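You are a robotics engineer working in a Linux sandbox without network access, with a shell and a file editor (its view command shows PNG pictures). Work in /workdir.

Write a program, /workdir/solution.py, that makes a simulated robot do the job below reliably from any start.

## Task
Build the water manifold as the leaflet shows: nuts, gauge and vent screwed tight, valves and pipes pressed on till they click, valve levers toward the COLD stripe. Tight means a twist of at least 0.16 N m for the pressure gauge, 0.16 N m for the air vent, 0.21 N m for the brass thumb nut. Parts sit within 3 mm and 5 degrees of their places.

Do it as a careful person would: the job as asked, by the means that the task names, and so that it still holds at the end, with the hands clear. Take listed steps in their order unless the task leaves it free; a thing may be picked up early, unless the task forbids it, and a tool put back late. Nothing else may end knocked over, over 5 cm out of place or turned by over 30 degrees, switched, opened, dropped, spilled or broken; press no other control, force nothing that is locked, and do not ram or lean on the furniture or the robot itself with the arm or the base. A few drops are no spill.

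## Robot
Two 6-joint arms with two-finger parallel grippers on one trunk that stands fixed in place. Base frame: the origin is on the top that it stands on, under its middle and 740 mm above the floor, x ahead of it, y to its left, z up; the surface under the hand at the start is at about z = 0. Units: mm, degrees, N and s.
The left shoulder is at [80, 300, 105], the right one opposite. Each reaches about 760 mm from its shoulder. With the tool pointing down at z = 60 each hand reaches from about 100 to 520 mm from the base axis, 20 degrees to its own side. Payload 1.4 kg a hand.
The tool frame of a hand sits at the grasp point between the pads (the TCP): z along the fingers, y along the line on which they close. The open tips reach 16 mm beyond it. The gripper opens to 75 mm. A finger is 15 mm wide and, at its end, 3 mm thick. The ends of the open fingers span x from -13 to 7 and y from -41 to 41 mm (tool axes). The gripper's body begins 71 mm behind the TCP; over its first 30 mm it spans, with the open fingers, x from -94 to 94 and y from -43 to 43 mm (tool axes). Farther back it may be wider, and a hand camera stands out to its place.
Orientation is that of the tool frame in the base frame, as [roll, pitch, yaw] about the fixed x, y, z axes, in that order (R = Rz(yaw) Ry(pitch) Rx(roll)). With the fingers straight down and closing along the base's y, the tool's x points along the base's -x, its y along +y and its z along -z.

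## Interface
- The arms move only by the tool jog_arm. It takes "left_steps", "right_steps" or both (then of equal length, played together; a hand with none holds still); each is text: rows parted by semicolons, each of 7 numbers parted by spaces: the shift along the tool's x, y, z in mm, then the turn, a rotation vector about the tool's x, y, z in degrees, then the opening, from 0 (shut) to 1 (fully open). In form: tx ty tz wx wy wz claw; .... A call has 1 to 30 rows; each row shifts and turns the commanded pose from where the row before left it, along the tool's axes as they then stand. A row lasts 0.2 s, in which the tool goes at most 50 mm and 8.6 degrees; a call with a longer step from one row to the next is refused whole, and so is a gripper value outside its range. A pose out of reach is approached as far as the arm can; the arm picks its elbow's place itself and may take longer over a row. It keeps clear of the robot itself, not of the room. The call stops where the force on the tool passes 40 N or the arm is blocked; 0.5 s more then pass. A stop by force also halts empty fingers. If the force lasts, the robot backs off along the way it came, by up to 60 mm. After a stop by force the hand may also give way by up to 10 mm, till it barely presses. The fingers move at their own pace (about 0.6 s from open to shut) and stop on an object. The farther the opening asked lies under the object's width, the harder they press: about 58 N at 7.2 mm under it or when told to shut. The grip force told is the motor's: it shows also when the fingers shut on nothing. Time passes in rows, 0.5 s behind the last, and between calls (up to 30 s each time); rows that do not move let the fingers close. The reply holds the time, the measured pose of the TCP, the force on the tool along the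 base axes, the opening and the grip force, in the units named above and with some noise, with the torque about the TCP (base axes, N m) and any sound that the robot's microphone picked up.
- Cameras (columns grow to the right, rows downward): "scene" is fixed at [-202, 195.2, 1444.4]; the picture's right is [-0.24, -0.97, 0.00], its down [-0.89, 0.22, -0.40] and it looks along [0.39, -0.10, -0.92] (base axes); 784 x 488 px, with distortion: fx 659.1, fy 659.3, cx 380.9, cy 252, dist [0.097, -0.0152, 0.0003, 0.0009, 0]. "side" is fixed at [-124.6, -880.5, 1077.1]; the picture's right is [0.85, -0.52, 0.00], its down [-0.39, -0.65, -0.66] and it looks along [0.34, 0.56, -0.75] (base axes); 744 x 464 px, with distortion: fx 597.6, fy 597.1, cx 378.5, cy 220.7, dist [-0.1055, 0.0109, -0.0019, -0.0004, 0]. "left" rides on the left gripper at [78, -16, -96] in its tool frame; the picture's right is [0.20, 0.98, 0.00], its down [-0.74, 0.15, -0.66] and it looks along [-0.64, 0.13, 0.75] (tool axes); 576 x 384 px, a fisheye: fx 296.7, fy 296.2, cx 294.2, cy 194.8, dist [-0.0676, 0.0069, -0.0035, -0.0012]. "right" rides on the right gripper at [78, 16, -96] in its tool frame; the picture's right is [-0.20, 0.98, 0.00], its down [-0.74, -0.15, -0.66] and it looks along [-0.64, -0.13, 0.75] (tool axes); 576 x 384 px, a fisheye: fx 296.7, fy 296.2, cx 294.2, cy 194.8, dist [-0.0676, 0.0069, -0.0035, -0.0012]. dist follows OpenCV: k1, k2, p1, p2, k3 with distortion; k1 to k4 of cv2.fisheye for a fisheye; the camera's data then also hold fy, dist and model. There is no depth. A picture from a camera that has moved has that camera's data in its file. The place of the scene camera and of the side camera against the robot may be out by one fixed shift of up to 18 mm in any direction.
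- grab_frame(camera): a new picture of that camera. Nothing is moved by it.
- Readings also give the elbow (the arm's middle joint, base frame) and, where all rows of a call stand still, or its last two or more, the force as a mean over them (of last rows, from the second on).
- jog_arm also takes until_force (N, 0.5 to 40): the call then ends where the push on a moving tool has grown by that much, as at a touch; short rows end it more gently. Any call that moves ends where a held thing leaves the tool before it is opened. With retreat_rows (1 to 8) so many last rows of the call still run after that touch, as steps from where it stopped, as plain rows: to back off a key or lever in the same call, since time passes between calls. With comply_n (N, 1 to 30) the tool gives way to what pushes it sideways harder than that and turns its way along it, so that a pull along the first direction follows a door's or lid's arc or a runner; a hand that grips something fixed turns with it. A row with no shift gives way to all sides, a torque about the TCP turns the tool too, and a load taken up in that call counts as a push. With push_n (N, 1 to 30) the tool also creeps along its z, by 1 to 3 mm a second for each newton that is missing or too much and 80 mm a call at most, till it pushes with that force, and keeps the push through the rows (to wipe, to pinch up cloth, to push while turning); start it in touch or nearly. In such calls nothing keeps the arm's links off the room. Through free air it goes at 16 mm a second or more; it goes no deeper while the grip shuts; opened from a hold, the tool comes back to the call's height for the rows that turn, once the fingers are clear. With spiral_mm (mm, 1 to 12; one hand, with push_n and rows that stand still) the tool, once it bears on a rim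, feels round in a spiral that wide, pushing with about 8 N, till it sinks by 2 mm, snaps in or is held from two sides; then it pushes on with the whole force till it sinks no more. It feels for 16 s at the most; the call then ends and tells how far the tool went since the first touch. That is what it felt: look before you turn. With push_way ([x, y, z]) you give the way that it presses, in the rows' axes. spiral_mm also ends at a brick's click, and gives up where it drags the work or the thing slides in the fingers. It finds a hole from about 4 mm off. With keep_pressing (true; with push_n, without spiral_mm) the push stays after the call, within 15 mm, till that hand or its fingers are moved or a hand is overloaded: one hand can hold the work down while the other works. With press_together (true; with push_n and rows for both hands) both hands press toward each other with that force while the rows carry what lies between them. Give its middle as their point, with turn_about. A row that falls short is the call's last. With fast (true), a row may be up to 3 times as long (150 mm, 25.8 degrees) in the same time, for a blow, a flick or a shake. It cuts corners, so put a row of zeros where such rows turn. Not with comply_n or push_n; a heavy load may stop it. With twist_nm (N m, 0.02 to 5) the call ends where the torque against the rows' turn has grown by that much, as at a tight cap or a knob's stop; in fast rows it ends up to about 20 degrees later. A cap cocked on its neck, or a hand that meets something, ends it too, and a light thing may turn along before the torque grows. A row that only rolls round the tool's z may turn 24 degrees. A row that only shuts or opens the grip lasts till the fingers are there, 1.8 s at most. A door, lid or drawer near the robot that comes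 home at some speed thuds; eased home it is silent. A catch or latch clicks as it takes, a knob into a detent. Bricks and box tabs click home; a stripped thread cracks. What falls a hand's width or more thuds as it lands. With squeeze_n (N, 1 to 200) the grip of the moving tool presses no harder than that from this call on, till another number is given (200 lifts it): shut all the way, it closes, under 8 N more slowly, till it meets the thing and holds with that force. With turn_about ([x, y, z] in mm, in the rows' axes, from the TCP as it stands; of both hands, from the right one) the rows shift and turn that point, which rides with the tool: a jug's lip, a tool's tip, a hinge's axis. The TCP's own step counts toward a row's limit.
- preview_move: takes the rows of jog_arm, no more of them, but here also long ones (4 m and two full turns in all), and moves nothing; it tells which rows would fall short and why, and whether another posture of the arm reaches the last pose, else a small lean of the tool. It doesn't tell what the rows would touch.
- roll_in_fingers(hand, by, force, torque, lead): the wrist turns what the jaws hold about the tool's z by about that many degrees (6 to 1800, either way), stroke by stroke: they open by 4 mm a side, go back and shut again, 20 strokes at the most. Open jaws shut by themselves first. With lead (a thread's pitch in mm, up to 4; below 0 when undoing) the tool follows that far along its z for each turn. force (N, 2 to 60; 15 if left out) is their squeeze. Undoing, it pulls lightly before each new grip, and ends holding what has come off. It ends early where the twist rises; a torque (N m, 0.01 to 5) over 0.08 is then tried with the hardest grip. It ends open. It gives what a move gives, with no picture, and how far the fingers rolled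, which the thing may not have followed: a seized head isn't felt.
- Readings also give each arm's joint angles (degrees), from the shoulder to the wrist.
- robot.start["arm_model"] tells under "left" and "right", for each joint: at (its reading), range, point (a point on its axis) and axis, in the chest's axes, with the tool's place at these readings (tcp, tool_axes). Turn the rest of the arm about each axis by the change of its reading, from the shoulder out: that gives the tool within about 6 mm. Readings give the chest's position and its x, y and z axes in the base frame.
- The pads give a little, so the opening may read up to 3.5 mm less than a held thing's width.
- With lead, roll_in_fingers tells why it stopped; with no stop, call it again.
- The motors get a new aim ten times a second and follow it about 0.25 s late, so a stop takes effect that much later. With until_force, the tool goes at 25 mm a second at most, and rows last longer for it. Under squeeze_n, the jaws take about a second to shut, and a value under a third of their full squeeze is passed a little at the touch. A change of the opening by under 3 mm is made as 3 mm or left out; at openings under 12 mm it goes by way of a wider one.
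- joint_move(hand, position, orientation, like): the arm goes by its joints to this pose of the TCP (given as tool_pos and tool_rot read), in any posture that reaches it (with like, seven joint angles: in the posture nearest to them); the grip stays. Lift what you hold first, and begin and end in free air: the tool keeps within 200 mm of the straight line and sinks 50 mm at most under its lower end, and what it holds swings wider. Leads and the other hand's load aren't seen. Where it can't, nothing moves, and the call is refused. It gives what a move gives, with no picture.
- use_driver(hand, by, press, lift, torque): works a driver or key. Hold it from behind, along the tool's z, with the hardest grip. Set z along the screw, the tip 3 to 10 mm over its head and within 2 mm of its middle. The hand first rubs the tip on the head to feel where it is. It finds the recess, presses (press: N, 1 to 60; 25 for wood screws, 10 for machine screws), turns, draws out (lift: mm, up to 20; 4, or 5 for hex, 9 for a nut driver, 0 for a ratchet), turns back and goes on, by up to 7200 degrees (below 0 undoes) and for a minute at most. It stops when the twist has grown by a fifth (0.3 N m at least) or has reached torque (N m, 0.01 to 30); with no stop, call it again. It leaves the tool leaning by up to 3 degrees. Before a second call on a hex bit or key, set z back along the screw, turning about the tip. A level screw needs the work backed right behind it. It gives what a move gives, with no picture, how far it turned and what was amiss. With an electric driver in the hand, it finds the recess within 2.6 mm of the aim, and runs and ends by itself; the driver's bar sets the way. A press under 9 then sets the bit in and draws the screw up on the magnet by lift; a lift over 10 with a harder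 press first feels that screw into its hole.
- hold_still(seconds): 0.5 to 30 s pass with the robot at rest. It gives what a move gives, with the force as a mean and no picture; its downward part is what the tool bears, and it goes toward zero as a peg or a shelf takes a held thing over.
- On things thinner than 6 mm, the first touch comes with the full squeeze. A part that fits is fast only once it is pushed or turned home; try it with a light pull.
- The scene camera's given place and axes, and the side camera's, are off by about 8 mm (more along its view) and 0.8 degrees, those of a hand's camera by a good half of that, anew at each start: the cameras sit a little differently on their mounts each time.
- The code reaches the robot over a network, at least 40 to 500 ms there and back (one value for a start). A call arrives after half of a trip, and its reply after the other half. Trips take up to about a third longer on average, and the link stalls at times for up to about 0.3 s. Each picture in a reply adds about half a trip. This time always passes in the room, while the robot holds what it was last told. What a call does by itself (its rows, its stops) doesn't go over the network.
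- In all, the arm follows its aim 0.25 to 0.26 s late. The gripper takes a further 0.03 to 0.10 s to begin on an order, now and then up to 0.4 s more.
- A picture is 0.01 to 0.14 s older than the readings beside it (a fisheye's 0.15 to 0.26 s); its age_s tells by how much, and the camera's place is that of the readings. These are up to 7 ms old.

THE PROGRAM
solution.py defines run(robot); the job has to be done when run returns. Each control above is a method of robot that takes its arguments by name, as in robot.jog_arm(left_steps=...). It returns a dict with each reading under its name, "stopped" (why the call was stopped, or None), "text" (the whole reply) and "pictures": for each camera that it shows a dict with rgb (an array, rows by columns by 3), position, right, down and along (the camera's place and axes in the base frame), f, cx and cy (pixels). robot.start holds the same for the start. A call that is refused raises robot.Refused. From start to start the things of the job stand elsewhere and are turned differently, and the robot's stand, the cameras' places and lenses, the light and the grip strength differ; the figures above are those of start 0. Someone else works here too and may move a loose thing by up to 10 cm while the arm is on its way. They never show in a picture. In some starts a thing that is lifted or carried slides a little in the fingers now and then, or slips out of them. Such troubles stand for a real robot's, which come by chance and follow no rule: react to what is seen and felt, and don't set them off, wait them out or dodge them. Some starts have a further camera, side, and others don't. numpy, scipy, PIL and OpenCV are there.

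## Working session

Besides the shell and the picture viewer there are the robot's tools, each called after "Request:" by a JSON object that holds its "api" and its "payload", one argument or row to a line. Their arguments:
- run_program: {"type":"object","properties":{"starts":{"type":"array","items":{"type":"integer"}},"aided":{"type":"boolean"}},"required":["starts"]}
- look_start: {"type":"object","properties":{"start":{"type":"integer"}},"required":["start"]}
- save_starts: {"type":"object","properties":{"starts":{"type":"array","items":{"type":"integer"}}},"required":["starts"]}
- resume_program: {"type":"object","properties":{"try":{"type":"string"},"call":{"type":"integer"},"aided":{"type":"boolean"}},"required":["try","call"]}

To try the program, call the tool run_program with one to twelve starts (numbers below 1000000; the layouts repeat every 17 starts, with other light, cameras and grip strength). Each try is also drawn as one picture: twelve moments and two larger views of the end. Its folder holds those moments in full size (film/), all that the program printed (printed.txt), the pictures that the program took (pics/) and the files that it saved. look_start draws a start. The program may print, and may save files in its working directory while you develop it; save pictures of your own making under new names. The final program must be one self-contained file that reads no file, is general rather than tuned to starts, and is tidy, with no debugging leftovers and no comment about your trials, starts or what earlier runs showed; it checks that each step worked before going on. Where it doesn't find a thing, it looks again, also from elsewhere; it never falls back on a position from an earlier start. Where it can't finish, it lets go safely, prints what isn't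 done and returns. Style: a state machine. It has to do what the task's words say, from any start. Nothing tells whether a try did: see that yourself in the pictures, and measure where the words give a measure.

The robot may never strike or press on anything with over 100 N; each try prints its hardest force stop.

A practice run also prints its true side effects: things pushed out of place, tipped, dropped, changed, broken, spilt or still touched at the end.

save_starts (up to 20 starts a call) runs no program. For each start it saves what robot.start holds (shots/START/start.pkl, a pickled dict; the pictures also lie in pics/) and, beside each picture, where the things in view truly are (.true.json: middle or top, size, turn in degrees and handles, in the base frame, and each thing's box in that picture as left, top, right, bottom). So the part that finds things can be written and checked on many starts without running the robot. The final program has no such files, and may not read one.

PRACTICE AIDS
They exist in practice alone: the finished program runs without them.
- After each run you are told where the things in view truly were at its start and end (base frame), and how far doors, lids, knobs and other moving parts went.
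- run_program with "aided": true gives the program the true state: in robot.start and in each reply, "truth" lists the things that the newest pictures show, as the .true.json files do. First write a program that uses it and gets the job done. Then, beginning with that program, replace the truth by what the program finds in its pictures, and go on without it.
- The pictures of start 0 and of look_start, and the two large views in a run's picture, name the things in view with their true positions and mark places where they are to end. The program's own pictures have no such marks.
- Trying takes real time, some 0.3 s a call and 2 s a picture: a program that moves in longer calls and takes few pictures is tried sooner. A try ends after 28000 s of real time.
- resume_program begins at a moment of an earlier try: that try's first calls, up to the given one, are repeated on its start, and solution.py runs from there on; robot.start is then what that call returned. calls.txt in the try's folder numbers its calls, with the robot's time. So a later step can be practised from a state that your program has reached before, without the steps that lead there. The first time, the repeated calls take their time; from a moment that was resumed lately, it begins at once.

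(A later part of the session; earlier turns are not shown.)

Request:
{"api": "run_program", "payload": {
  "starts": [374,376,378,381,382,383,384,385,387,388,389,390],
  "aided": false
}}

```text
start 374: the program ran to its end; ended at 1740 s after 858 calls; force stops 0; side effects: none; picture: runs/024_start374/film.png
truly, at the start (base frame, mm): manifold backplate middle [319.0, 36.0, 34.0], turned -92.0 degrees; red banded manifold bar middle [351.0, 292.0, 27.0], turned 1.0 degrees; blue banded manifold bar middle [465.0, 353.0, 27.0], turned -3.0 degrees; clamp bar middle [350.0, 573.0, 10.0], turned -142.0 degrees; clamp bar middle [462.0, 120.0, 6.0], turned -22.0 degrees; brass thumb nut middle [609.0, 419.0, 7.0], turned -86.0 degrees; brass thumb nut middle [497.0, 91.0, 7.0], turned 31.0 degrees; pressure gauge middle [318.0, -234.0, 18.0], turned -51.0 degrees; air vent middle [337.0, -370.0, 15.0], turned 118.0 degrees; red shutoff valve middle [484.0, 1.0, 11.0], turned 99.0 degrees; red shutoff valve middle [498.0, -78.0, 11.0], turned 36.0 degrees; red shutoff valve middle [543.0, -433.0, 11.0], turned 8.0 degrees; blue shutoff valve middle [246.0, -237.0, 11.0], turned 174.0 degrees; blue shutoff valve middle [137.0, -49.0, 11.0], turned -108.0 degrees; blue shutoff valve middle [254.0, -477.0, 11.0], turned 13.0 degrees; red pipe tail middle [439.0, -195.0, 48.0], turned -90.0 degrees
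truly, at the end (base frame, mm): manifold backplate middle [319.0, 36.0, 34.0], turned -92.0 degrees; red banded manifold bar middle [356.0, 25.0, 41.0], turned -92.0 degrees; blue banded manifold bar middle [281.0, 28.0, 41.0], turned -92.0 degrees; clamp bar middle [325.0, 164.0, 48.0], turned 87.0 degrees; clamp bar middle [313.0, -92.0, 48.0], turned 87.0 degrees; brass thumb nut middle [313.0, -91.0, 61.0], turned -109.0 degrees; brass thumb nut middle [324.0, 164.0, 61.0], turned -127.0 degrees; pressure gauge middle [278.0, -47.0, 66.0], turned 9.0 degrees; air vent middle [353.0, -50.0, 76.0], turned -101.0 degrees; red shutoff valve middle [351.0, 62.0, 76.0], turned -93.0 degrees; red shutoff valve middle [353.0, 118.0, 76.0], turned -93.0 degrees; red shutoff valve middle [349.0, 6.0, 76.0], turned -93.0 degrees; blue shutoff valve middle [279.0, 121.0, 76.0], turned -93.0 degrees; blue shutoff valve middle [274.0, 10.0, 76.0], turned -92.0 degrees; blue shutoff valve middle [276.0, 66.0, 76.0], turned -92.0 degrees; red pipe tail middle [355.0, 6.0, 123.0], turned -63.0 degrees
The manifold is built.

start 376: the program ran to its end; ended at 2006 s after 966 calls; force stops 0; side effects: none; picture: runs/024_start376/film.png
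truly, at the start (base frame, mm): manifold backplate middle [325.0, 50.0, 34.0], turned -90.0 degrees; red banded manifold bar middle [423.0, 296.0, 27.0], turned 0.0 degrees; blue banded manifold bar middle [445.0, 362.0, 27.0], turned -3.0 degrees; clamp bar middle [289.0, 609.0, 18.0], turned 88.0 degrees; clamp bar middle [173.0, 212.0, 6.0], turned -37.0 degrees; brass thumb nut middle [265.0, 616.0, 7.0], turned -153.0 degrees; brass thumb nut middle [466.0, 453.0, 7.0], turned -94.0 degrees; pressure gauge middle [260.0, -171.0, 18.0], turned -128.0 degrees; air vent middle [511.0, -207.0, 17.0], turned -11.0 degrees; red shutoff valve middle [131.0, 41.0, 11.0], turned -1.0 degrees; red shutoff valve middle [453.0, 73.0, 11.0], turned -141.0 degrees; red shutoff valve middle [306.0, -302.0, 11.0], turned 119.0 degrees; blue shutoff valve middle [505.0, -90.0, 11.0], turned -131.0 degrees; blue shutoff valve middle [331.0, -448.0, 11.0], turned 23.0 degrees; blue shutoff valve middle [152.0, -291.0, 11.0], turned 126.0 degrees; red pipe tail middle [439.0, -195.0, 48.0], turned -90.0 degrees
truly, at the end (base frame, mm): manifold backplate middle [325.0, 50.0, 34.0], turned -90.0 degrees; red banded manifold bar middle [362.0, 42.0, 41.0], turned -90.0 degrees; blue banded manifold bar middle [287.0, 41.0, 41.0], turned -90.0 degrees; clamp bar middle [326.0, -78.0, 48.0], turned 90.0 degrees; clamp bar middle [324.0, 178.0, 48.0], turned 89.0 degrees; brass thumb nut middle [325.0, -78.0, 61.0], turned 133.0 degrees; brass thumb nut middle [325.0, 178.0, 61.0], turned -159.0 degrees; pressure gauge middle [287.0, -34.0, 66.0], turned -60.0 degrees; air vent middle [362.0, -33.0, 76.0], turned 16.0 degrees; red shutoff valve middle [356.0, 79.0, 76.0], turned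 -90.0 degrees; red shutoff valve middle [356.0, 23.0, 76.0], turned -90.0 degrees; red shutoff valve middle [356.0, 135.0, 76.0], turned -91.0 degrees; blue shutoff valve middle [281.0, 22.0, 76.0], turned -89.0 degrees; blue shutoff valve middle [281.0, 78.0, 76.0], turned -90.0 degrees; blue shutoff valve middle [281.0, 134.0, 76.0], turned -91.0 degrees; red pipe tail middle [362.0, 23.0, 123.0], turned -60.0 degrees
Setback in state INSPECT: the gauge is not made out
Setback in state INSPECT: the gauge is not made out
Setback in state INSPECT: the gauge is not made out
The manifold is built.

start 378: the program ran to its end; ended at 2298 s after 1035 calls; force stops 0; side effects: none; picture: runs/024_start378/film.png
truly, at the start (base frame, mm): manifold backplate middle [330.0, 104.0, 34.0], turned -89.0 degrees; red banded manifold bar middle [338.0, 350.0, 27.0], turned -9.0 degrees; blue banded manifold bar middle [580.0, 478.0, 27.0], turned 20.0 degrees; clamp bar middle [159.0, 475.0, 6.0], turned -155.0 degrees; clamp bar middle [293.0, 613.0, 6.0], turned -70.0 degrees; brass thumb nut middle [526.0, 241.0, 7.0], turned 172.0 degrees; brass thumb nut middle [470.0, 249.0, 7.0], turned -98.0 degrees; pressure gauge middle [164.0, -387.0, 18.0], turned -160.0 degrees; air vent middle [393.0, -399.0, 15.0], turned 96.0 degrees; red shutoff valve middle [518.0, 149.0, 11.0], turned -33.0 degrees; red shutoff valve middle [104.0, 37.0, 11.0], turned 101.0 degrees; red shutoff valve middle [512.0, 48.0, 11.0], turned 33.0 degrees; blue shutoff valve middle [225.0, -147.0, 11.0], turned 99.0 degrees; blue shutoff valve middle [143.0, -199.0, 11.0], turned 117.0 degrees; blue shutoff valve middle [170.0, -275.0, 11.0], turned 62.0 degrees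; red pipe tail middle [439.0, -145.0, 48.0], turned -90.0 degrees
truly, at the end (base frame, mm): manifold backplate middle [330.0, 104.0, 34.0], turned -89.0 degrees; red banded manifold bar middle [368.0, 94.0, 41.0], turned -89.0 degrees; blue banded manifold bar middle [293.0, 95.0, 41.0], turned -89.0 degrees; clamp bar middle [327.0, 232.0, 48.0], turned 90.0 degrees; clamp bar middle [333.0, -24.0, 48.0], turned -90.0 degrees; brass thumb nut middle [333.0, -24.0, 61.0], turned -49.0 degrees; brass thumb nut middle [328.0, 232.0, 61.0], turned 107.0 degrees; pressure gauge middle [294.0, 20.0, 66.0], turned 104.0 degrees; air vent middle [370.0, 19.0, 76.0], turned -127.0 degrees; red shutoff valve middle [361.0, 131.0, 76.0], turned -89.0 degrees; red shutoff valve middle [360.0, 187.0, 76.0], turned -89.0 degrees; red shutoff valve middle [362.0, 75.0, 76.0], turned -89.0 degrees; blue shutoff valve middle [287.0, 76.0, 76.0], turned -89.0 degrees; blue shutoff valve middle [286.0, 132.0, 76.0], turned -89.0 degrees; blue shutoff valve middle [285.0, 188.0, 76.0], turned -89.0 degrees; red pipe tail middle [369.0, 75.0, 123.0], turned -57.0 degrees
Setback in state PICK: the fingers did not get hold of the clamp
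Setback in state PICK: the fingers did not get hold of the clamp
Setback in state PICK: the fingers did not get hold of the clamp
Setback in state PICK: the fingers did not get hold of the clamp
Setback in state INSPECT: the gauge is not made out
Setback in state INSPECT: the gauge is not made out
Setback in state PICK: the right arm would meet the robot
The manifold is built.

start 381: the program ran to its end; ended at 1957 s after 966 calls; force stops 2, the hardest at 43 N; side effects: none; picture: runs/024_start381/film.png
truly, at the start (base frame, mm): manifold backplate middle [335.0, -190.0, 34.0], turned -177.0 degrees; red banded manifold bar middle [261.0, 136.0, 27.0], turned 176.0 degrees; blue banded manifold bar middle [358.0, 209.0, 27.0], turned 1.0 degrees; clamp bar middle [399.0, 390.0, 6.0], turned 89.0 degrees; clamp bar middle [214.0, 274.0, 15.0], turned 67.0 degrees; brass thumb nut middle [429.0, 310.0, 7.0], turned 66.0 degrees; brass thumb nut middle [227.0, 50.0, 7.0], turned 173.0 degrees; pressure gauge middle [532.0, -364.0, 18.0], turned 24.0 degrees; air vent middle [473.0, -629.0, 15.0], turned -41.0 degrees; red shutoff valve middle [396.0, -676.0, 11.0], turned -172.0 degrees; red shutoff valve middle [656.0, -555.0, 11.0], turned 127.0 degrees; red shutoff valve middle [281.0, -579.0, 11.0], turned -176.0 degrees; blue shutoff valve middle [203.0, -34.0, 11.0], turned -142.0 degrees; blue shutoff valve middle [206.0, -432.0, 11.0], turned -19.0 degrees; blue shutoff valve middle [609.0, -365.0, 11.0], turned 48.0 degrees; red pipe tail middle [419.0, -355.0, 48.0], turned -87.0 degrees
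truly, at the end (base frame, mm): manifold backplate middle [334.0, -190.0, 34.0], turned -177.0 degrees; red banded manifold bar middle [327.0, -228.0, 41.0], turned -177.0 degrees; blue banded manifold bar middle [323.0, -153.0, 41.0], turned -177.0 degrees; clamp bar middle [207.0, -198.0, 48.0], turned 3.0 degrees; clamp bar middle [463.0, -182.0, 48.0], turned 3.0 degrees; brass thumb nut middle [207.0, -197.0, 61.0], turned 9.0 degrees; brass thumb nut middle [462.0, -183.0, 61.0], turned 155.0 degrees; pressure gauge middle [248.0, -157.0, 66.0], turned -87.0 degrees; air vent middle [252.0, -232.0, 76.0], turned 176.0 degrees; red shutoff valve middle [364.0, -220.0, 76.0], turned -176.0 degrees; red shutoff valve middle [308.0, -223.0, 76.0], turned -177.0 degrees; red shutoff valve middle [420.0, -217.0, 76.0], turned -176.0 degrees; blue shutoff valve middle [359.0, -145.0, 76.0], turned -177.0 degrees; blue shutoff valve middle [415.0, -142.0, 76.0], turned -176.0 degrees; blue shutoff valve middle [303.0, -148.0, 76.0], turned -176.0 degrees; red pipe tail middle [420.0, -223.0, 123.0], turned -72.0 degrees
Setback in state ENTER: the nut does not go onto its seat
Setback in state PICK: the blue valve does not come up
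The manifold is built.

start 382: the program ran to its end; ended at 431 s after 221 calls; force stops 0; side effects: mf rest was pushed out of place; picture: runs/024_start382/film.png
truly, at the start (base frame, mm): manifold backplate middle [165.0, 30.0, 34.0], turned 92.0 degrees; red banded manifold bar middle [293.0, 245.0, 27.0], turned 175.0 degrees; blue banded manifold bar middle [399.0, 305.0, 27.0], turned 0.0 degrees; clamp bar middle [397.0, 497.0, 6.0], turned -92.0 degrees; clamp bar middle [451.0, 410.0, 11.0], turned 176.0 degrees; brass thumb nut middle [119.0, 397.0, 7.0], turned 58.0 degrees; brass thumb nut middle [481.0, 404.0, 7.0], turned -69.0 degrees; pressure gauge middle [544.0, -365.0, 18.0], turned 145.0 degrees; air vent middle [335.0, -427.0, 15.0], turned -39.0 degrees; red shutoff valve middle [295.0, -227.0, 11.0], turned 33.0 degrees; red shutoff valve middle [230.0, -424.0, 11.0], turned -119.0 degrees; red shutoff valve middle [207.0, -333.0, 11.0], turned 127.0 degrees; blue shutoff valve middle [584.0, -244.0, 11.0], turned 117.0 degrees; blue shutoff valve middle [393.0, -124.0, 11.0], turned 69.0 degrees; blue shutoff valve middle [632.0, -347.0, 11.0], turned 14.0 degrees; red pipe tail middle [439.0, -245.0, 48.0], turned -90.0 degrees
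truly, at the end (base frame, mm): manifold backplate middle [258.0, 450.0, 34.0], turned -173.0 degrees; red banded manifold bar middle [172.0, 532.0, 27.0], turned -172.0 degrees; blue banded manifold bar middle [143.0, 551.0, 63.0], turned 163.0 degrees; clamp bar middle [411.0, 564.0, 6.0], turned -116.0 degrees; clamp bar middle [474.0, 537.0, 11.0], turned 0.0 degrees; brass thumb nut middle [78.0, 414.0, 7.0], turned 72.0 degrees; brass thumb nut middle [483.0, 409.0, 7.0], turned -74.0 degrees; pressure gauge middle [544.0, -365.0, 18.0], turned 145.0 degrees; air vent middle [335.0, -427.0, 15.0], turned -39.0 degrees; red shutoff valve middle [295.0, -227.0, 11.0], turned 33.0 degrees; red shutoff valve middle [230.0, -424.0, 11.0], turned -119.0 degrees; red shutoff valve middle [207.0, -333.0, 11.0], turned 127.0 degrees; blue shutoff valve middle [584.0, -244.0, 11.0], turned 117.0 degrees; blue shutoff valve middle [393.0, -124.0, 11.0], turned 69.0 degrees; blue shutoff valve middle [632.0, -347.0, 11.0], turned 14.0 degrees; red pipe tail middle [439.0, -245.0, 48.0], turned -90.0 degrees
Setback in state ENTER: the blue bar does not go onto its seat
Setback in state CARRY: the left arm did not get there: it fell short
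Setback in state ENTER: the plate is not where it was
Setback in state RELOCATE: the plate is not made out
Setback in state RELOCATE: the plate is not made out
Setback in state RELOCATE: the plate is not made out
Setback in state RELOCATE: the plate is not made out
Setback in state RELOCATE: the plate is not made out
Setback in state RELOCATE: the plate is not made out
Setback in state RELOCATE: the plate is not made out
Setback in state RELOCATE: the plate is not made out
Setback in state RELOCATE: the plate is not made out
Setback in state RELOCATE: the plate is not made out
Setback in state RELOCATE: the plate is not made out
Setback in state RELOCATE: the plate is not made out
Setback in state RELOCATE: the plate is not made out
Setback in state RELOCATE: the plate is not made out
Setback in state RELOCATE: the plate is not made out
Setback in state RELOCATE: the plate is not made out
Setback in state RELOCATE: the plate is not made out
Setback in state RELOCATE: the plate is not made out
Setback in state RELOCATE: the plate is not made out
Setback in state RELOCATE: the plate is not made out
Setback in state RELOCATE: the plate is not made out
Setback in state RELOCATE: the plate is not made out
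Setback while clearing up: the left hand does not come to rest where it should
Not done: the red bar of panel 2 is not fitted.
Not done: the blue bar of panel 2 is not fitted.
Not done: the clamp of panel 3 is not fitted.
Not done: the clamp of panel 3 is not fitted.
Not done: the nut of panel 4 is not fitted.
Not done: the nut of panel 4 is not fitted.
Not done: the vent of panel 5 is not fitted.
Not done: the gauge of panel 5 is not fitted.
Not done: the red valve of panel 6 is not fitted.
Not done: the red valve of panel 6 is not fitted.
Not done: the red valve of panel 6 is not fitted.
Not done: the blue valve of panel 7 is not fitted.
Not done: the blue valve of panel 7 is not fitted.
Not done: the blue valve of panel 7 is not fitted.
Not done: the red pipe of panel 8 is not fitted.
Not done: the red pipe of panel 8 is not fitted.
Not done: the red pipe of panel 8 is not fitted.
Not done: the blue pipe of panel 8 is not fitted.
Not done: the blue pipe of panel 8 is not fitted.
Not done: the blue pipe of panel 8 is not fitted.

start 383: the program ran to its end; ended at 2065 s after 1081 calls; force stops 0; side effects: none; picture: runs/024_start383/film.png
truly, at the start (base frame, mm): manifold backplate middle [272.0, 107.0, 34.0], turned 88.0 degrees; red banded manifold bar middle [165.0, 604.0, 27.0], turned 178.0 degrees; blue banded manifold bar middle [291.0, 347.0, 27.0], turned 8.0 degrees; clamp bar middle [296.0, 495.0, 22.0], turned -106.0 degrees; clamp bar middle [475.0, 528.0, 11.0], turned 90.0 degrees; brass thumb nut middle [439.0, 561.0, 7.0], turned 39.0 degrees; brass thumb nut middle [393.0, 416.0, 7.0], turned -86.0 degrees; pressure gauge middle [634.0, -102.0, 18.0], turned 161.0 degrees; air vent middle [105.0, -173.0, 15.0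], turned -162.0 degrees; red shutoff valve middle [575.0, -217.0, 11.0], turned 64.0 degrees; red shutoff valve middle [166.0, -186.0, 11.0], turned -109.0 degrees; red shutoff valve middle [407.0, 156.0, 11.0], turned -160.0 degrees; blue shutoff valve middle [425.0, 1.0, 11.0], turned 176.0 degrees; blue shutoff valve middle [445.0, -75.0, 11.0], turned -70.0 degrees; blue shutoff valve middle [192.0, -285.0, 11.0], turned -105.0 degrees; red pipe tail middle [439.0, -145.0, 48.0], turned -90.0 degrees
truly, at the end (base frame, mm): manifold backplate middle [273.0, 106.0, 34.0], turned 88.0 degrees; red banded manifold bar middle [236.0, 116.0, 41.0], turned 88.0 degrees; blue banded manifold bar middle [311.0, 113.0, 41.0], turned 88.0 degrees; clamp bar middle [277.0, 234.0, 48.0], turned -92.0 degrees; clamp bar middle [268.0, -22.0, 48.0], turned -92.0 degrees; brass thumb nut middle [269.0, -22.0, 61.0], turned 128.0 degrees; brass thumb nut middle [277.0, 234.0, 61.0], turned 69.0 degrees; pressure gauge middle [313.0, 188.0, 66.0], turned -174.0 degrees; air vent middle [238.0, 191.0, 76.0], turned -169.0 degrees; red shutoff valve middle [239.0, 23.0, 76.0], turned 88.0 degrees; red shutoff valve middle [243.0, 135.0, 76.0], turned 88.0 degrees; red shutoff valve middle [241.0, 79.0, 76.0], turned 88.0 degrees; blue shutoff valve middle [314.0, 20.0, 76.0], turned 88.0 degrees; blue shutoff valve middle [316.0, 76.0, 76.0], turned 88.0 degrees; blue shutoff valve middle [318.0, 132.0, 76.0], turned 88.0 degrees; red pipe tail middle [232.0, 23.0, 123.0], turned -47.0 degrees
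Setback in state PICK: the right arm would meet the robot
Setback in state CARRY: the right arm did not get there: stopped in row 7 (right hand): the held thing left the tool; the commanded pose is now the measured one
Setback in state ENTER: the red valve is upside down
Setback in state CARRY: the right arm did not get there: stopped in row 5 (right hand): the held thing left the tool; the commanded pose is now the measured one
The manifold is built.

start 384: the program ran to its end; ended at 2135 s after 1133 calls; force stops 2, the hardest at 42 N; side effects: none; picture: runs/024_start384/film.png
truly, at the start (base frame, mm): manifold backplate middle [278.0, 193.0, 34.0], turned 111.0 degrees; red banded manifold bar middle [463.0, 449.0, 27.0], turned 0.0 degrees; blue banded manifold bar middle [348.0, 515.0, 27.0], turned -3.0 degrees; clamp bar middle [500.0, 625.0, 6.0], turned 91.0 degrees; clamp bar middle [208.0, 704.0, 15.0], turned -103.0 degrees; brass thumb nut middle [236.0, 730.0, 7.0], turned 124.0 degrees; brass thumb nut middle [476.0, 365.0, 7.0], turned -15.0 degrees; pressure gauge middle [561.0, -106.0, 18.0], turned 44.0 degrees; air vent middle [472.0, 62.0, 15.0], turned -63.0 degrees; red shutoff valve middle [481.0, 195.0, 11.0], turned 5.0 degrees; red shutoff valve middle [296.0, -83.0, 11.0], turned -146.0 degrees; red shutoff valve middle [536.0, -180.0, 11.0], turned 161.0 degrees; blue shutoff valve middle [301.0, -313.0, 11.0], turned 101.0 degrees; blue shutoff valve middle [55.0, -144.0, 11.0], turned -49.0 degrees; blue shutoff valve middle [217.0, -254.0, 11.0], turned -7.0 degrees; red pipe tail middle [439.0, -45.0, 48.0], turned -90.0 degrees
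truly, at the end (base frame, mm): manifold backplate middle [278.0, 193.0, 34.0], turned 111.0 degrees; red banded manifold bar middle [240.0, 187.0, 41.0], turned 111.0 degrees; blue banded manifold bar middle [310.0, 213.0, 41.0], turned 111.0 degrees; clamp bar middle [324.0, 73.0, 48.0], turned 110.0 degrees; clamp bar middle [234.0, 312.0, 48.0], turned 110.0 degrees; brass thumb nut middle [324.0, 73.0, 61.0], turned -151.0 degrees; brass thumb nut middle [233.0, 312.0, 61.0], turned 171.0 degrees; pressure gauge middle [284.0, 284.0, 66.0], turned -17.0 degrees; air vent middle [214.0, 257.0, 76.0], turned -59.0 degrees; red shutoff valve middle [259.0, 155.0, 76.0], turned 112.0 degrees; red shutoff valve middle [239.0, 207.0, 76.0], turned 111.0 degrees; red shutoff valve middle [279.0, 102.0, 76.0], turned 110.0 degrees; blue shutoff valve middle [349.0, 129.0, 76.0], turned 109.0 degrees; blue shutoff valve middle [309.0, 233.0, 76.0], turned 110.0 degrees; blue shutoff valve middle [329.0, 181.0, 76.0], turned 111.0 degrees; red pipe tail middle [273.0, 100.0, 123.0], turned -84.0 degrees
Setback in state PICK: the right arm would meet the robot
The manifold is built.

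start 385: the program ran to its end; ended at 2072 s after 1066 calls; force stops 0; side effects: none; picture: runs/024_start385/film.png
truly, at the start (base frame, mm): manifold backplate middle [353.0, 177.0, 34.0], turned -16.0 degrees; red banded manifold bar middle [454.0, 351.0, 27.0], turned 2.0 degrees; blue banded manifold bar middle [448.0, 415.0, 27.0], turned 3.0 degrees; clamp bar middle [292.0, 579.0, 6.0], turned 108.0 degrees; clamp bar middle [580.0, 515.0, 6.0], turned -26.0 degrees; brass thumb nut middle [616.0, 480.0, 7.0], turned -6.0 degrees; brass thumb nut middle [465.0, 548.0, 7.0], turned -178.0 degrees; pressure gauge middle [496.0, -66.0, 18.0], turned -90.0 degrees; air vent middle [510.0, -232.0, 16.0], turned 78.0 degrees; red shutoff valve middle [173.0, -141.0, 11.0], turned 93.0 degrees; red shutoff valve middle [538.0, -317.0, 11.0], turned 130.0 degrees; red shutoff valve middle [250.0, -223.0, 11.0], turned 64.0 degrees; blue shutoff valve middle [269.0, -35.0, 11.0], turned 57.0 degrees; blue shutoff valve middle [389.0, -52.0, 11.0], turned -112.0 degrees; blue shutoff valve middle [267.0, -146.0, 11.0], turned 147.0 degrees; red pipe tail middle [439.0, -145.0, 48.0], turned -90.0 degrees
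truly, at the end (base frame, mm): manifold backplate middle [353.0, 177.0, 34.0], turned -16.0 degrees; red banded manifold bar middle [372.0, 210.0, 41.0], turned -16.0 degrees; blue banded manifold bar middle [351.0, 138.0, 41.0], turned -16.0 degrees; clamp bar middle [476.0, 141.0, 48.0], turned 164.0 degrees; clamp bar middle [230.0, 211.0, 48.0], turned 163.0 degrees; brass thumb nut middle [230.0, 212.0, 61.0], turned -145.0 degrees; brass thumb nut middle [476.0, 141.0, 61.0], turned 156.0 degrees; pressure gauge middle [423.0, 117.0, 66.0], turned 1.0 degrees; air vent middle [444.0, 189.0, 76.0], turned -124.0 degrees; red shutoff valve middle [389.0, 199.0, 76.0], turned -17.0 degrees; red shutoff valve middle [281.0, 230.0, 76.0], turned -17.0 degrees; red shutoff valve middle [335.0, 215.0, 76.0], turned -17.0 degrees; blue shutoff valve middle [313.0, 142.0, 76.0], turned -16.0 degrees; blue shutoff valve middle [259.0, 158.0, 76.0], turned -16.0 degrees; blue shutoff valve middle [367.0, 127.0, 76.0], turned -16.0 degrees; red pipe tail middle [283.0, 236.0, 123.0], turned -107.0 degrees
Setback in state PICK: the fingers did not get hold of the clamp
The manifold is built.

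start 387: the program ran to its end; ended at 1892 s after 910 calls; force stops 0; side effects: none; picture: runs/024_start387/film.png
truly, at the start (base frame, mm): manifold backplate middle [235.0, 14.0, 34.0], turned -52.0 degrees; red banded manifold bar middle [427.0, 252.0, 27.0], turned -3.0 degrees; blue banded manifold bar middle [427.0, 318.0, 27.0], turned -2.0 degrees; clamp bar middle [440.0, 472.0, 6.0], turned -108.0 degrees; clamp bar middle [311.0, 501.0, 15.0], turned -40.0 degrees; brass thumb nut middle [579.0, 417.0, 7.0], turned -70.0 degrees; brass thumb nut middle [461.0, 184.0, 7.0], turned 148.0 degrees; pressure gauge middle [193.0, -268.0, 18.0], turned -92.0 degrees; air vent middle [569.0, -257.0, 15.0], turned 75.0 degrees; red shutoff valve middle [259.0, -336.0, 11.0], turned -82.0 degrees; red shutoff valve middle [592.0, -510.0, 11.0], turned -65.0 degrees; red shutoff valve middle [458.0, -98.0, 11.0], turned 177.0 degrees; blue shutoff valve middle [490.0, 36.0, 11.0], turned 115.0 degrees; blue shutoff valve middle [213.0, -455.0, 11.0], turned -53.0 degrees; blue shutoff valve middle [278.0, -219.0, 11.0], turned -65.0 degrees; red pipe tail middle [399.0, -227.0, 48.0], turned -80.0 degrees
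truly, at the end (base frame, mm): manifold backplate middle [235.0, 14.0, 34.0], turned -52.0 degrees; red banded manifold bar middle [270.0, 30.0, 41.0], turned -52.0 degrees; blue banded manifold bar middle [210.0, -16.0, 41.0], turned -52.0 degrees; clamp bar middle [156.0, 116.0, 48.0], turned 127.0 degrees; clamp bar middle [313.0, -87.0, 48.0], turned -52.0 degrees; brass thumb nut middle [156.0, 115.0, 61.0], turned -166.0 degrees; brass thumb nut middle [314.0, -86.0, 61.0], turned 153.0 degrees; pressure gauge middle [257.0, -75.0, 66.0], turned 102.0 degrees; air vent middle [316.0, -29.0, 76.0], turned -122.0 degrees; red shutoff valve middle [277.0, 11.0, 76.0], turned -52.0 degrees; red shutoff valve middle [207.0, 99.0, 76.0], turned -52.0 degrees; red shutoff valve middle [242.0, 55.0, 76.0], turned -52.0 degrees; blue shutoff valve middle [148.0, 53.0, 76.0], turned -52.0 degrees; blue shutoff valve middle [183.0, 9.0, 76.0], turned -52.0 degrees; blue shutoff valve middle [217.0, -35.0, 76.0], turned -52.0 degrees; red pipe tail middle [282.0, 15.0, 123.0], turned -36.0 degrees
The manifold is built.

start 388: the program ran to its end; ended at 2244 s after 946 calls; force stops 0; side effects: none; picture: runs/024_start388/film.png
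truly, at the start (base frame, mm): manifold backplate middle [298.0, -16.0, 34.0], turned 2.0 degrees; red banded manifold bar middle [327.0, 134.0, 27.0], turned 172.0 degrees; blue banded manifold bar middle [385.0, 212.0, 27.0], turned 0.0 degrees; clamp bar middle [272.0, 404.0, 6.0], turned 48.0 degrees; clamp bar middle [478.0, 384.0, 18.0], turned 109.0 degrees; brass thumb nut middle [678.0, 146.0, 7.0], turned 107.0 degrees; brass thumb nut middle [453.0, 377.0, 7.0], turned -4.0 degrees; pressure gauge middle [510.0, -458.0, 18.0], turned 108.0 degrees; air vent middle [470.0, -600.0, 15.0], turned -118.0 degrees; red shutoff valve middle [210.0, -314.0, 11.0], turned 25.0 degrees; red shutoff valve middle [229.0, -625.0, 11.0], turned -155.0 degrees; red shutoff valve middle [626.0, -496.0, 11.0], turned -150.0 degrees; blue shutoff valve middle [74.0, -486.0, 11.0], turned 99.0 degrees; blue shutoff valve middle [200.0, -203.0, 11.0], turned -37.0 degrees; blue shutoff valve middle [135.0, -361.0, 11.0], turned 175.0 degrees; red pipe tail middle [373.0, -242.0, 48.0], turned -81.0 degrees
truly, at the end (base frame, mm): manifold backplate middle [297.0, -17.0, 34.0], turned 2.0 degrees; red banded manifold bar middle [305.0, 22.0, 41.0], turned 2.0 degrees; blue banded manifold bar middle [306.0, -54.0, 41.0], turned 2.0 degrees; clamp bar middle [425.0, -12.0, 48.0], turned 2.0 degrees; clamp bar middle [169.0, -22.0, 48.0], turned 1.0 degrees; brass thumb nut middle [425.0, -12.0, 61.0], turned 123.0 degrees; brass thumb nut middle [169.0, -21.0, 61.0], turned -74.0 degrees; pressure gauge middle [381.0, -51.0, 66.0], turned 176.0 degrees; air vent middle [380.0, 24.0, 76.0], turned 94.0 degrees; red shutoff valve middle [324.0, 16.0, 76.0], turned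 2.0 degrees; red shutoff valve middle [268.0, 14.0, 76.0], turned 2.0 degrees; red shutoff valve middle [212.0, 12.0, 76.0], turned 3.0 degrees; blue shutoff valve middle [270.0, -62.0, 76.0], turned 4.0 degrees; blue shutoff valve middle [214.0, -64.0, 76.0], turned 2.0 degrees; blue shutoff valve middle [326.0, -60.0, 76.0], turned 3.0 degrees; red pipe tail middle [324.0, 22.0, 123.0], turned -43.0 degrees
Setback in state ENTER: the left arm did not get there: stopped in row 4 (left hand): the held thing left the tool; the commanded pose is now the measured one
Setback in state PICK: the right arm would meet the robot
Setback in state INSPECT: the blue valve is not made out
Setback in state PICK: the blue valve does not come up
The manifold is built.

start 389: the program ran to its end; ended at 2256 s after 965 calls; force stops 0; side effects: none; picture: runs/024_start389/film.png
truly, at the start (base frame, mm): manifold backplate middle [325.0, 50.0, 34.0], turned -90.0 degrees; red banded manifold bar middle [344.0, 280.0, 27.0], turned 0.0 degrees; blue banded manifold bar middle [337.0, 334.0, 27.0], turned 2.0 degrees; clamp bar middle [569.0, 451.0, 6.0], turned -124.0 degrees; clamp bar middle [271.0, 561.0, 6.0], turned 108.0 degrees; brass thumb nut middle [459.0, 210.0, 7.0], turned -53.0 degrees; brass thumb nut middle [455.0, 132.0, 7.0], turned 22.0 degrees; pressure gauge middle [294.0, -351.0, 18.0], turned -26.0 degrees; air vent middle [512.0, -345.0, 19.0], turned 22.0 degrees; red shutoff valve middle [498.0, -57.0, 11.0], turned 6.0 degrees; red shutoff valve middle [117.0, -122.0, 11.0], turned -115.0 degrees; red shutoff valve middle [580.0, -225.0, 11.0], turned 156.0 degrees; blue shutoff valve middle [184.0, -22.0, 11.0], turned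 91.0 degrees; blue shutoff valve middle [214.0, -282.0, 11.0], turned 175.0 degrees; blue shutoff valve middle [237.0, -167.0, 11.0], turned -178.0 degrees; red pipe tail middle [444.0, -179.0, 48.0], turned -88.0 degrees
truly, at the end (base frame, mm): manifold backplate middle [325.0, 50.0, 34.0], turned -90.0 degrees; red banded manifold bar middle [362.0, 42.0, 41.0], turned -90.0 degrees; blue banded manifold bar middle [288.0, 41.0, 41.0], turned -90.0 degrees; clamp bar middle [324.0, -78.0, 48.0], turned -90.0 degrees; clamp bar middle [325.0, 178.0, 49.0], turned 90.0 degrees; brass thumb nut middle [325.0, 178.0, 63.0], turned 69.0 degrees; brass thumb nut middle [325.0, -78.0, 61.0], turned 50.0 degrees; pressure gauge middle [287.0, -34.0, 66.0], turned -156.0 degrees; air vent middle [362.0, -33.0, 76.0], turned -174.0 degrees; red shutoff valve middle [356.0, 23.0, 76.0], turned -89.0 degrees; red shutoff valve middle [356.0, 135.0, 76.0], turned -91.0 degrees; red shutoff valve middle [356.0, 79.0, 76.0], turned -91.0 degrees; blue shutoff valve middle [281.0, 22.0, 76.0], turned -90.0 degrees; blue shutoff valve middle [282.0, 134.0, 76.0], turned -91.0 degrees; blue shutoff valve middle [282.0, 78.0, 76.0], turned -90.0 degrees; red pipe tail middle [362.0, 23.0, 123.0], turned -59.0 degrees
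The manifold is built.

start 390: the program ran to its end; ended at 2131 s after 936 calls; force stops 1, the hardest at 40 N; side effects: none; picture: runs/024_start390/film.png
truly, at the start (base frame, mm): manifold backplate middle [298.0, 33.0, 34.0], turned -92.0 degrees; red banded manifold bar middle [399.0, 235.0, 27.0], turned 0.0 degrees; blue banded manifold bar middle [303.0, 313.0, 27.0], turned -178.0 degrees; clamp bar middle [466.0, 470.0, 6.0], turned 18.0 degrees; clamp bar middle [308.0, 508.0, 6.0], turned -132.0 degrees; brass thumb nut middle [581.0, 419.0, 7.0], turned 15.0 degrees; brass thumb nut middle [318.0, 558.0, 7.0], turned -62.0 degrees; pressure gauge middle [564.0, -458.0, 26.0], turned -91.0 degrees; air vent middle [388.0, -228.0, 15.0], turned -46.0 degrees; red shutoff valve middle [267.0, -410.0, 11.0], turned -178.0 degrees; red shutoff valve middle [448.0, -31.0, 11.0], turned -162.0 degrees; red shutoff valve middle [167.0, -400.0, 11.0], turned 73.0 degrees; blue shutoff valve middle [305.0, -252.0, 11.0], turned -165.0 degrees; blue shutoff valve middle [504.0, -166.0, 11.0], turned 65.0 degrees; blue shutoff valve middle [119.0, 13.0, 11.0], turned 144.0 degrees; red pipe tail middle [481.0, -269.0, 48.0], turned -76.0 degrees
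truly, at the end (base frame, mm): manifold backplate middle [298.0, 33.0, 34.0], turned -92.0 degrees; red banded manifold bar middle [335.0, 22.0, 41.0], turned -92.0 degrees; blue banded manifold bar middle [260.0, 24.0, 41.0], turned -92.0 degrees; clamp bar middle [302.0, 161.0, 48.0], turned 88.0 degrees; clamp bar middle [293.0, -95.0, 48.0], turned 88.0 degrees; brass thumb nut middle [293.0, -95.0, 61.0], turned 6.0 degrees; brass thumb nut middle [303.0, 161.0, 61.0], turned -149.0 degrees; pressure gauge middle [257.0, -51.0, 66.0], turned -142.0 degrees; air vent middle [332.0, -53.0, 76.0], turned 65.0 degrees; red shutoff valve middle [330.0, 59.0, 76.0], turned -92.0 degrees; red shutoff valve middle [328.0, 3.0, 76.0], turned -92.0 degrees; red shutoff valve middle [332.0, 115.0, 76.0], turned -93.0 degrees; blue shutoff valve middle [257.0, 118.0, 76.0], turned -92.0 degrees; blue shutoff valve middle [253.0, 6.0, 76.0], turned -92.0 degrees; blue shutoff valve middle [255.0, 62.0, 76.0], turned -93.0 degrees; red pipe tail middle [338.0, 115.0, 123.0], turned -18.0 degrees
Setback in state PICK: the blue bar does not come up
Setback in state PICK: the fingers did not get hold of the clamp
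Setback in state PICK: the fingers did not get hold of the clamp
Setback in state PICK: the vent does not come up
Setback in state ENTER: the right arm did not get there: stopped in row 4 (right hand): the held thing left the tool; the commanded pose is now the measured one
The manifold is built.
```

```bash
cd /workdir/runs/024_start382; ls . film | head -40; ls pics | grep png | tr '\n' ' ' | cut -c1-900; echo; wc -l calls.txt; cut -c1-170 calls.txt | sed -n '95,185p'
```

```text
.:
calls.txt
film
film.png
pics
printed.txt
solution.py

film:
00_0s.png
01_19s.png
02_46s.png
03_93s.png
04_115s.png
05_145s.png
06_186s.png
07_224s.png
08_267s.png
09_318s.png
10_374s.png
11_431s.png
000_left.png 000_right.png 000_scene.png 000_side.png 004_scene.png 007_left.png 009_left.png 013_left.png 015_left.png 018_left.png 026_right.png 029_right.png 032_right.png 037_right.png 039_right.png 042_right.png 044_right.png 049_left.png 052_left.png 056_left.png 061_right.png 064_right.png 066_right.png 069_right.png 071_right.png 075_right.png 081_left.png 083_left.png 087_left.png 090_left.png 094_left.png 096_left.png 101_right.png 103_right.png 108_left.png 111_left.png 116_left.png 118_left.png 126_left.png 129_left.png 131_left.png 136_left.png 139_left.png 159_left.png 164_left.png 167_left.png 170_left.png 173_left.png 176_left.png 180_left.png 185_left.png 188_left.png 192_left.png 195_left.png 198_left.png 203_left.png 207_left.png 210_left.png 213_left.png 216_left.png 220_left.png 223_left.png 226_left.png 229_left.png 231_left.png 235_left.png 238_left.png 241_left.pn

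221 calls.txt
95 218.2 s jog_arm
96 218.2 s grab_frame
97 221.7 s jog_arm
98 221.8 s grab_frame
99 224.1 s jog_arm
100 225.5 s jog_arm
101 226.5 s jog_arm
102 227.5 s jog_arm
103 229.5 s jog_arm
104 235.8 s jog_arm
105 235.9 s grab_frame
106 239.1 s jog_arm
107 239.2 s grab_frame
108 242.7 s jog_arm
109 242.7 s grab_frame
110 245.4 s jog_arm
111 247.2 s jog_arm
112 248.2 s jog_arm
113 250.0 s jog_arm
114 250.1 s grab_frame
115 253.4 s jog_arm
116 253.5 s grab_frame
117 255.7 s jog_arm
118 257.9 s jog_arm
119 259.7 s jog_arm
120 261.1 s jog_arm
121 262.5 s jog_arm
122 264.7 s jog_arm
123 266.9 s jog_arm
124 268.9 s jog_arm
125 269.9 s jog_arm
126 272.1 s jog_arm
127 273.7 s jog_arm
128 274.7 s jog_arm
129 276.9 s jog_arm
130 279.1 s jog_arm
131 280.6 s jog_arm
132 281.6 s jog_arm
133 282.8 s jog_arm
134 282.9 s grab_frame
135 285.0 s preview_move
136 291.2 s jog_arm
137 292.1 s joint_move
138 293.2 s jog_arm
139 293.4 s grab_frame
140 299.6 s jog_arm
141 299.7 s grab_frame
142 300.1 s preview_move
143 303.2 s jog_arm
144 303.3 s grab_frame
145 304.1 s preview_move
146 309.3 s jog_arm
147 309.3 s grab_frame
148 311.3 s preview_move
149 312.9 s jog_arm
150 313.0 s grab_frame
151 314.9 s preview_move
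152 318.1 s jog_arm
153 318.1 s grab_frame
154 319.2 s preview_move
155 325.8 s jog_arm
156 325.8 s preview_move
157 327.2 s jog_arm
158 327.3 s grab_frame
159 328.0 s preview_move
160 329.4 s jog_arm
161 329.5 s grab_frame
162 330.2 s preview_move
163 335.2 s jog_arm
164 335.3 s grab_frame
165 336.9 s preview_move
166 338.5 s jog_arm
167 338.6 s grab_frame
168 340.2 s preview_move
169 343.4 s jog_arm
170 343.5 s grab_frame
171 344.5 s preview_move
172 351.1 s jog_arm
173 351.2 s preview_move
174 352.6 s jog_arm
175 352.7 s grab_frame
176 353.3 s preview_move
177 354.9 s jog_arm
178 355.0 s grab_frame
179 355.9 s preview_move
180 360.9 s jog_arm
181 360.9 s grab_frame
182 362.6 s preview_move
183 364.1 s jog_arm
184 364.2 s grab_frame
185 365.5 s preview_move
```

View /workdir/runs/024_start382/film.png

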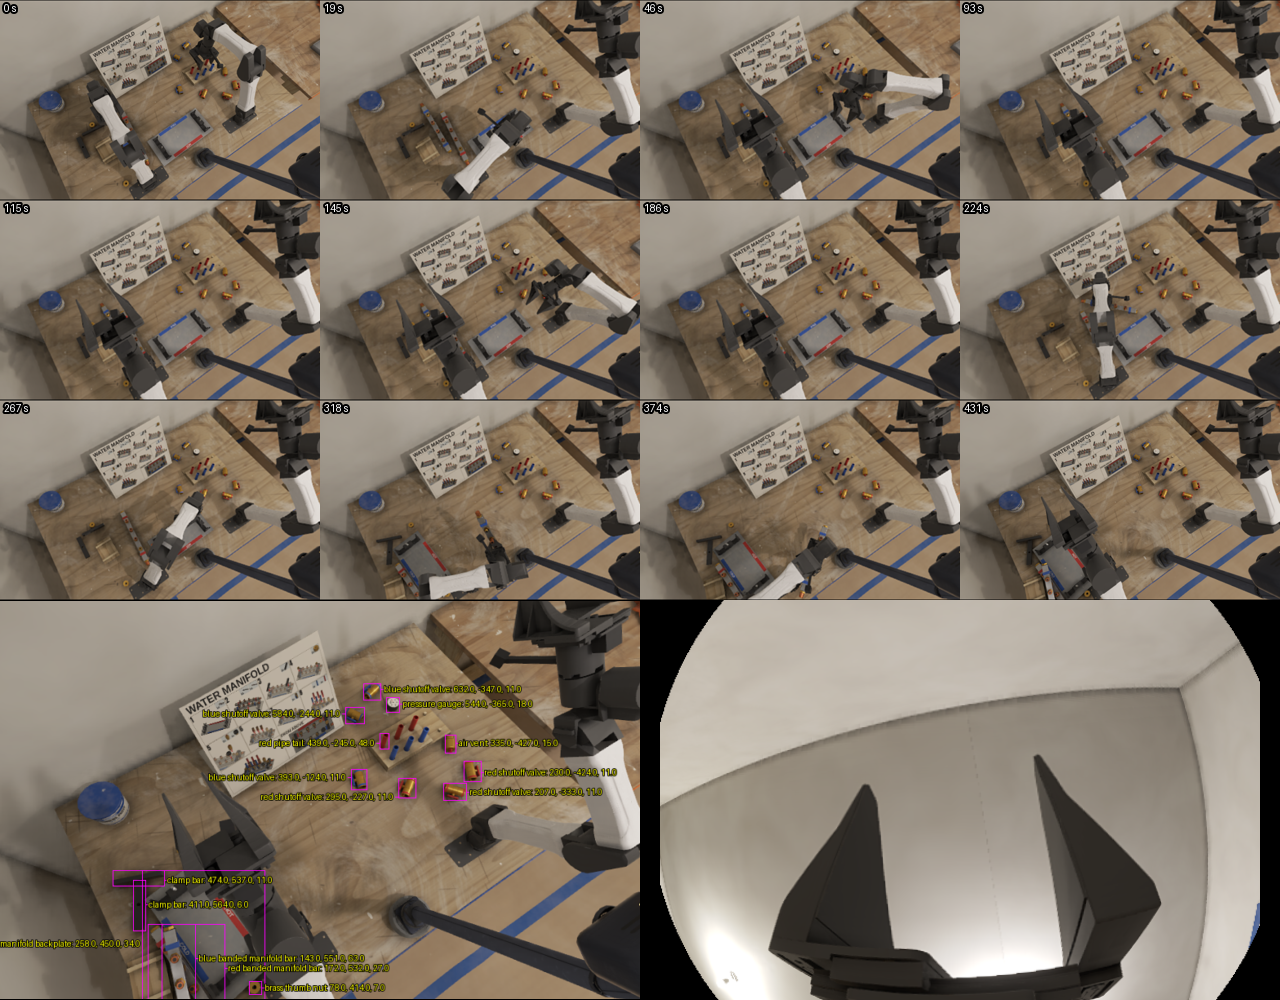

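```bash
cd /workdir; ls runs | tail -n 30; ls runs/024_start382 runs/024_start382/pics | head -n 150
```

```text
022_start347
022_start349
022_start352
022_start353
022_start355
022_start356
023_start358
023_start359
023_start360
023_start362
023_start363
023_start365
023_start366
023_start367
023_start368
023_start369
023_start371
023_start373
024_start374
024_start376
024_start378
024_start381
024_start382
024_start383
024_start384
024_start385
024_start387
024_start388
024_start389
024_start390
runs/024_start382:
calls.txt
film
film.png
pics
printed.txt
solution.py

runs/024_start382/pics:
000_left.json
000_left.png
000_right.json
000_right.png
000_scene.json
000_scene.png
000_side.json
000_side.png
004_scene.json
004_scene.png
007_left.json
007_left.png
009_left.json
009_left.png
013_left.json
013_left.png
015_left.json
015_left.png
018_left.json
018_left.png
026_right.json
026_right.png
029_right.json
029_right.png
032_right.json
032_right.png
037_right.json
037_right.png
039_right.json
039_right.png
042_right.json
042_right.png
044_right.json
044_right.png
049_left.json
049_left.png
052_left.json
052_left.png
056_left.json
056_left.png
061_right.json
061_right.png
064_right.json
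064_right.png
066_right.json
066_right.png
069_right.json
069_right.png
071_right.json
071_right.png
075_right.json
075_right.png
081_left.json
081_left.png
083_left.json
083_left.png
087_left.json
087_left.png
090_left.json
090_left.png
094_left.json
094_left.png
096_left.json
096_left.png
101_right.json
101_right.png
103_right.json
103_right.png
108_left.json
108_left.png
111_left.json
111_left.png
116_left.json
116_left.png
118_left.json
118_left.png
126_left.json
126_left.png
129_left.json
129_left.png
131_left.json
131_left.png
136_left.json
136_left.png
139_left.json
139_left.png
159_left.json
159_left.png
164_left.json
164_left.png
167_left.json
167_left.png
170_left.json
170_left.png
173_left.json
173_left.png
176_left.json
176_left.png
180_left.json
180_left.png
185_left.json
185_left.png
188_left.json
188_left.png
192_left.json
192_left.png
195_left.json
195_left.png
198_left.json
198_left.png
203_left.json
203_left.png
207_left.json
207_left.png
210_left.json
210_left.png
213_left.json
213_left.png
216_left.json
216_left.png
220_left.json
220_left.png
223_left.json
223_left.png
226_left.json
226_left.png
229_left.json
229_left.png
231_left.json
231_left.png
235_left.json
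235_left.png
238_left.json
238_left.png
241_left.json
241_left.png
244_left.json
244_left.png
```

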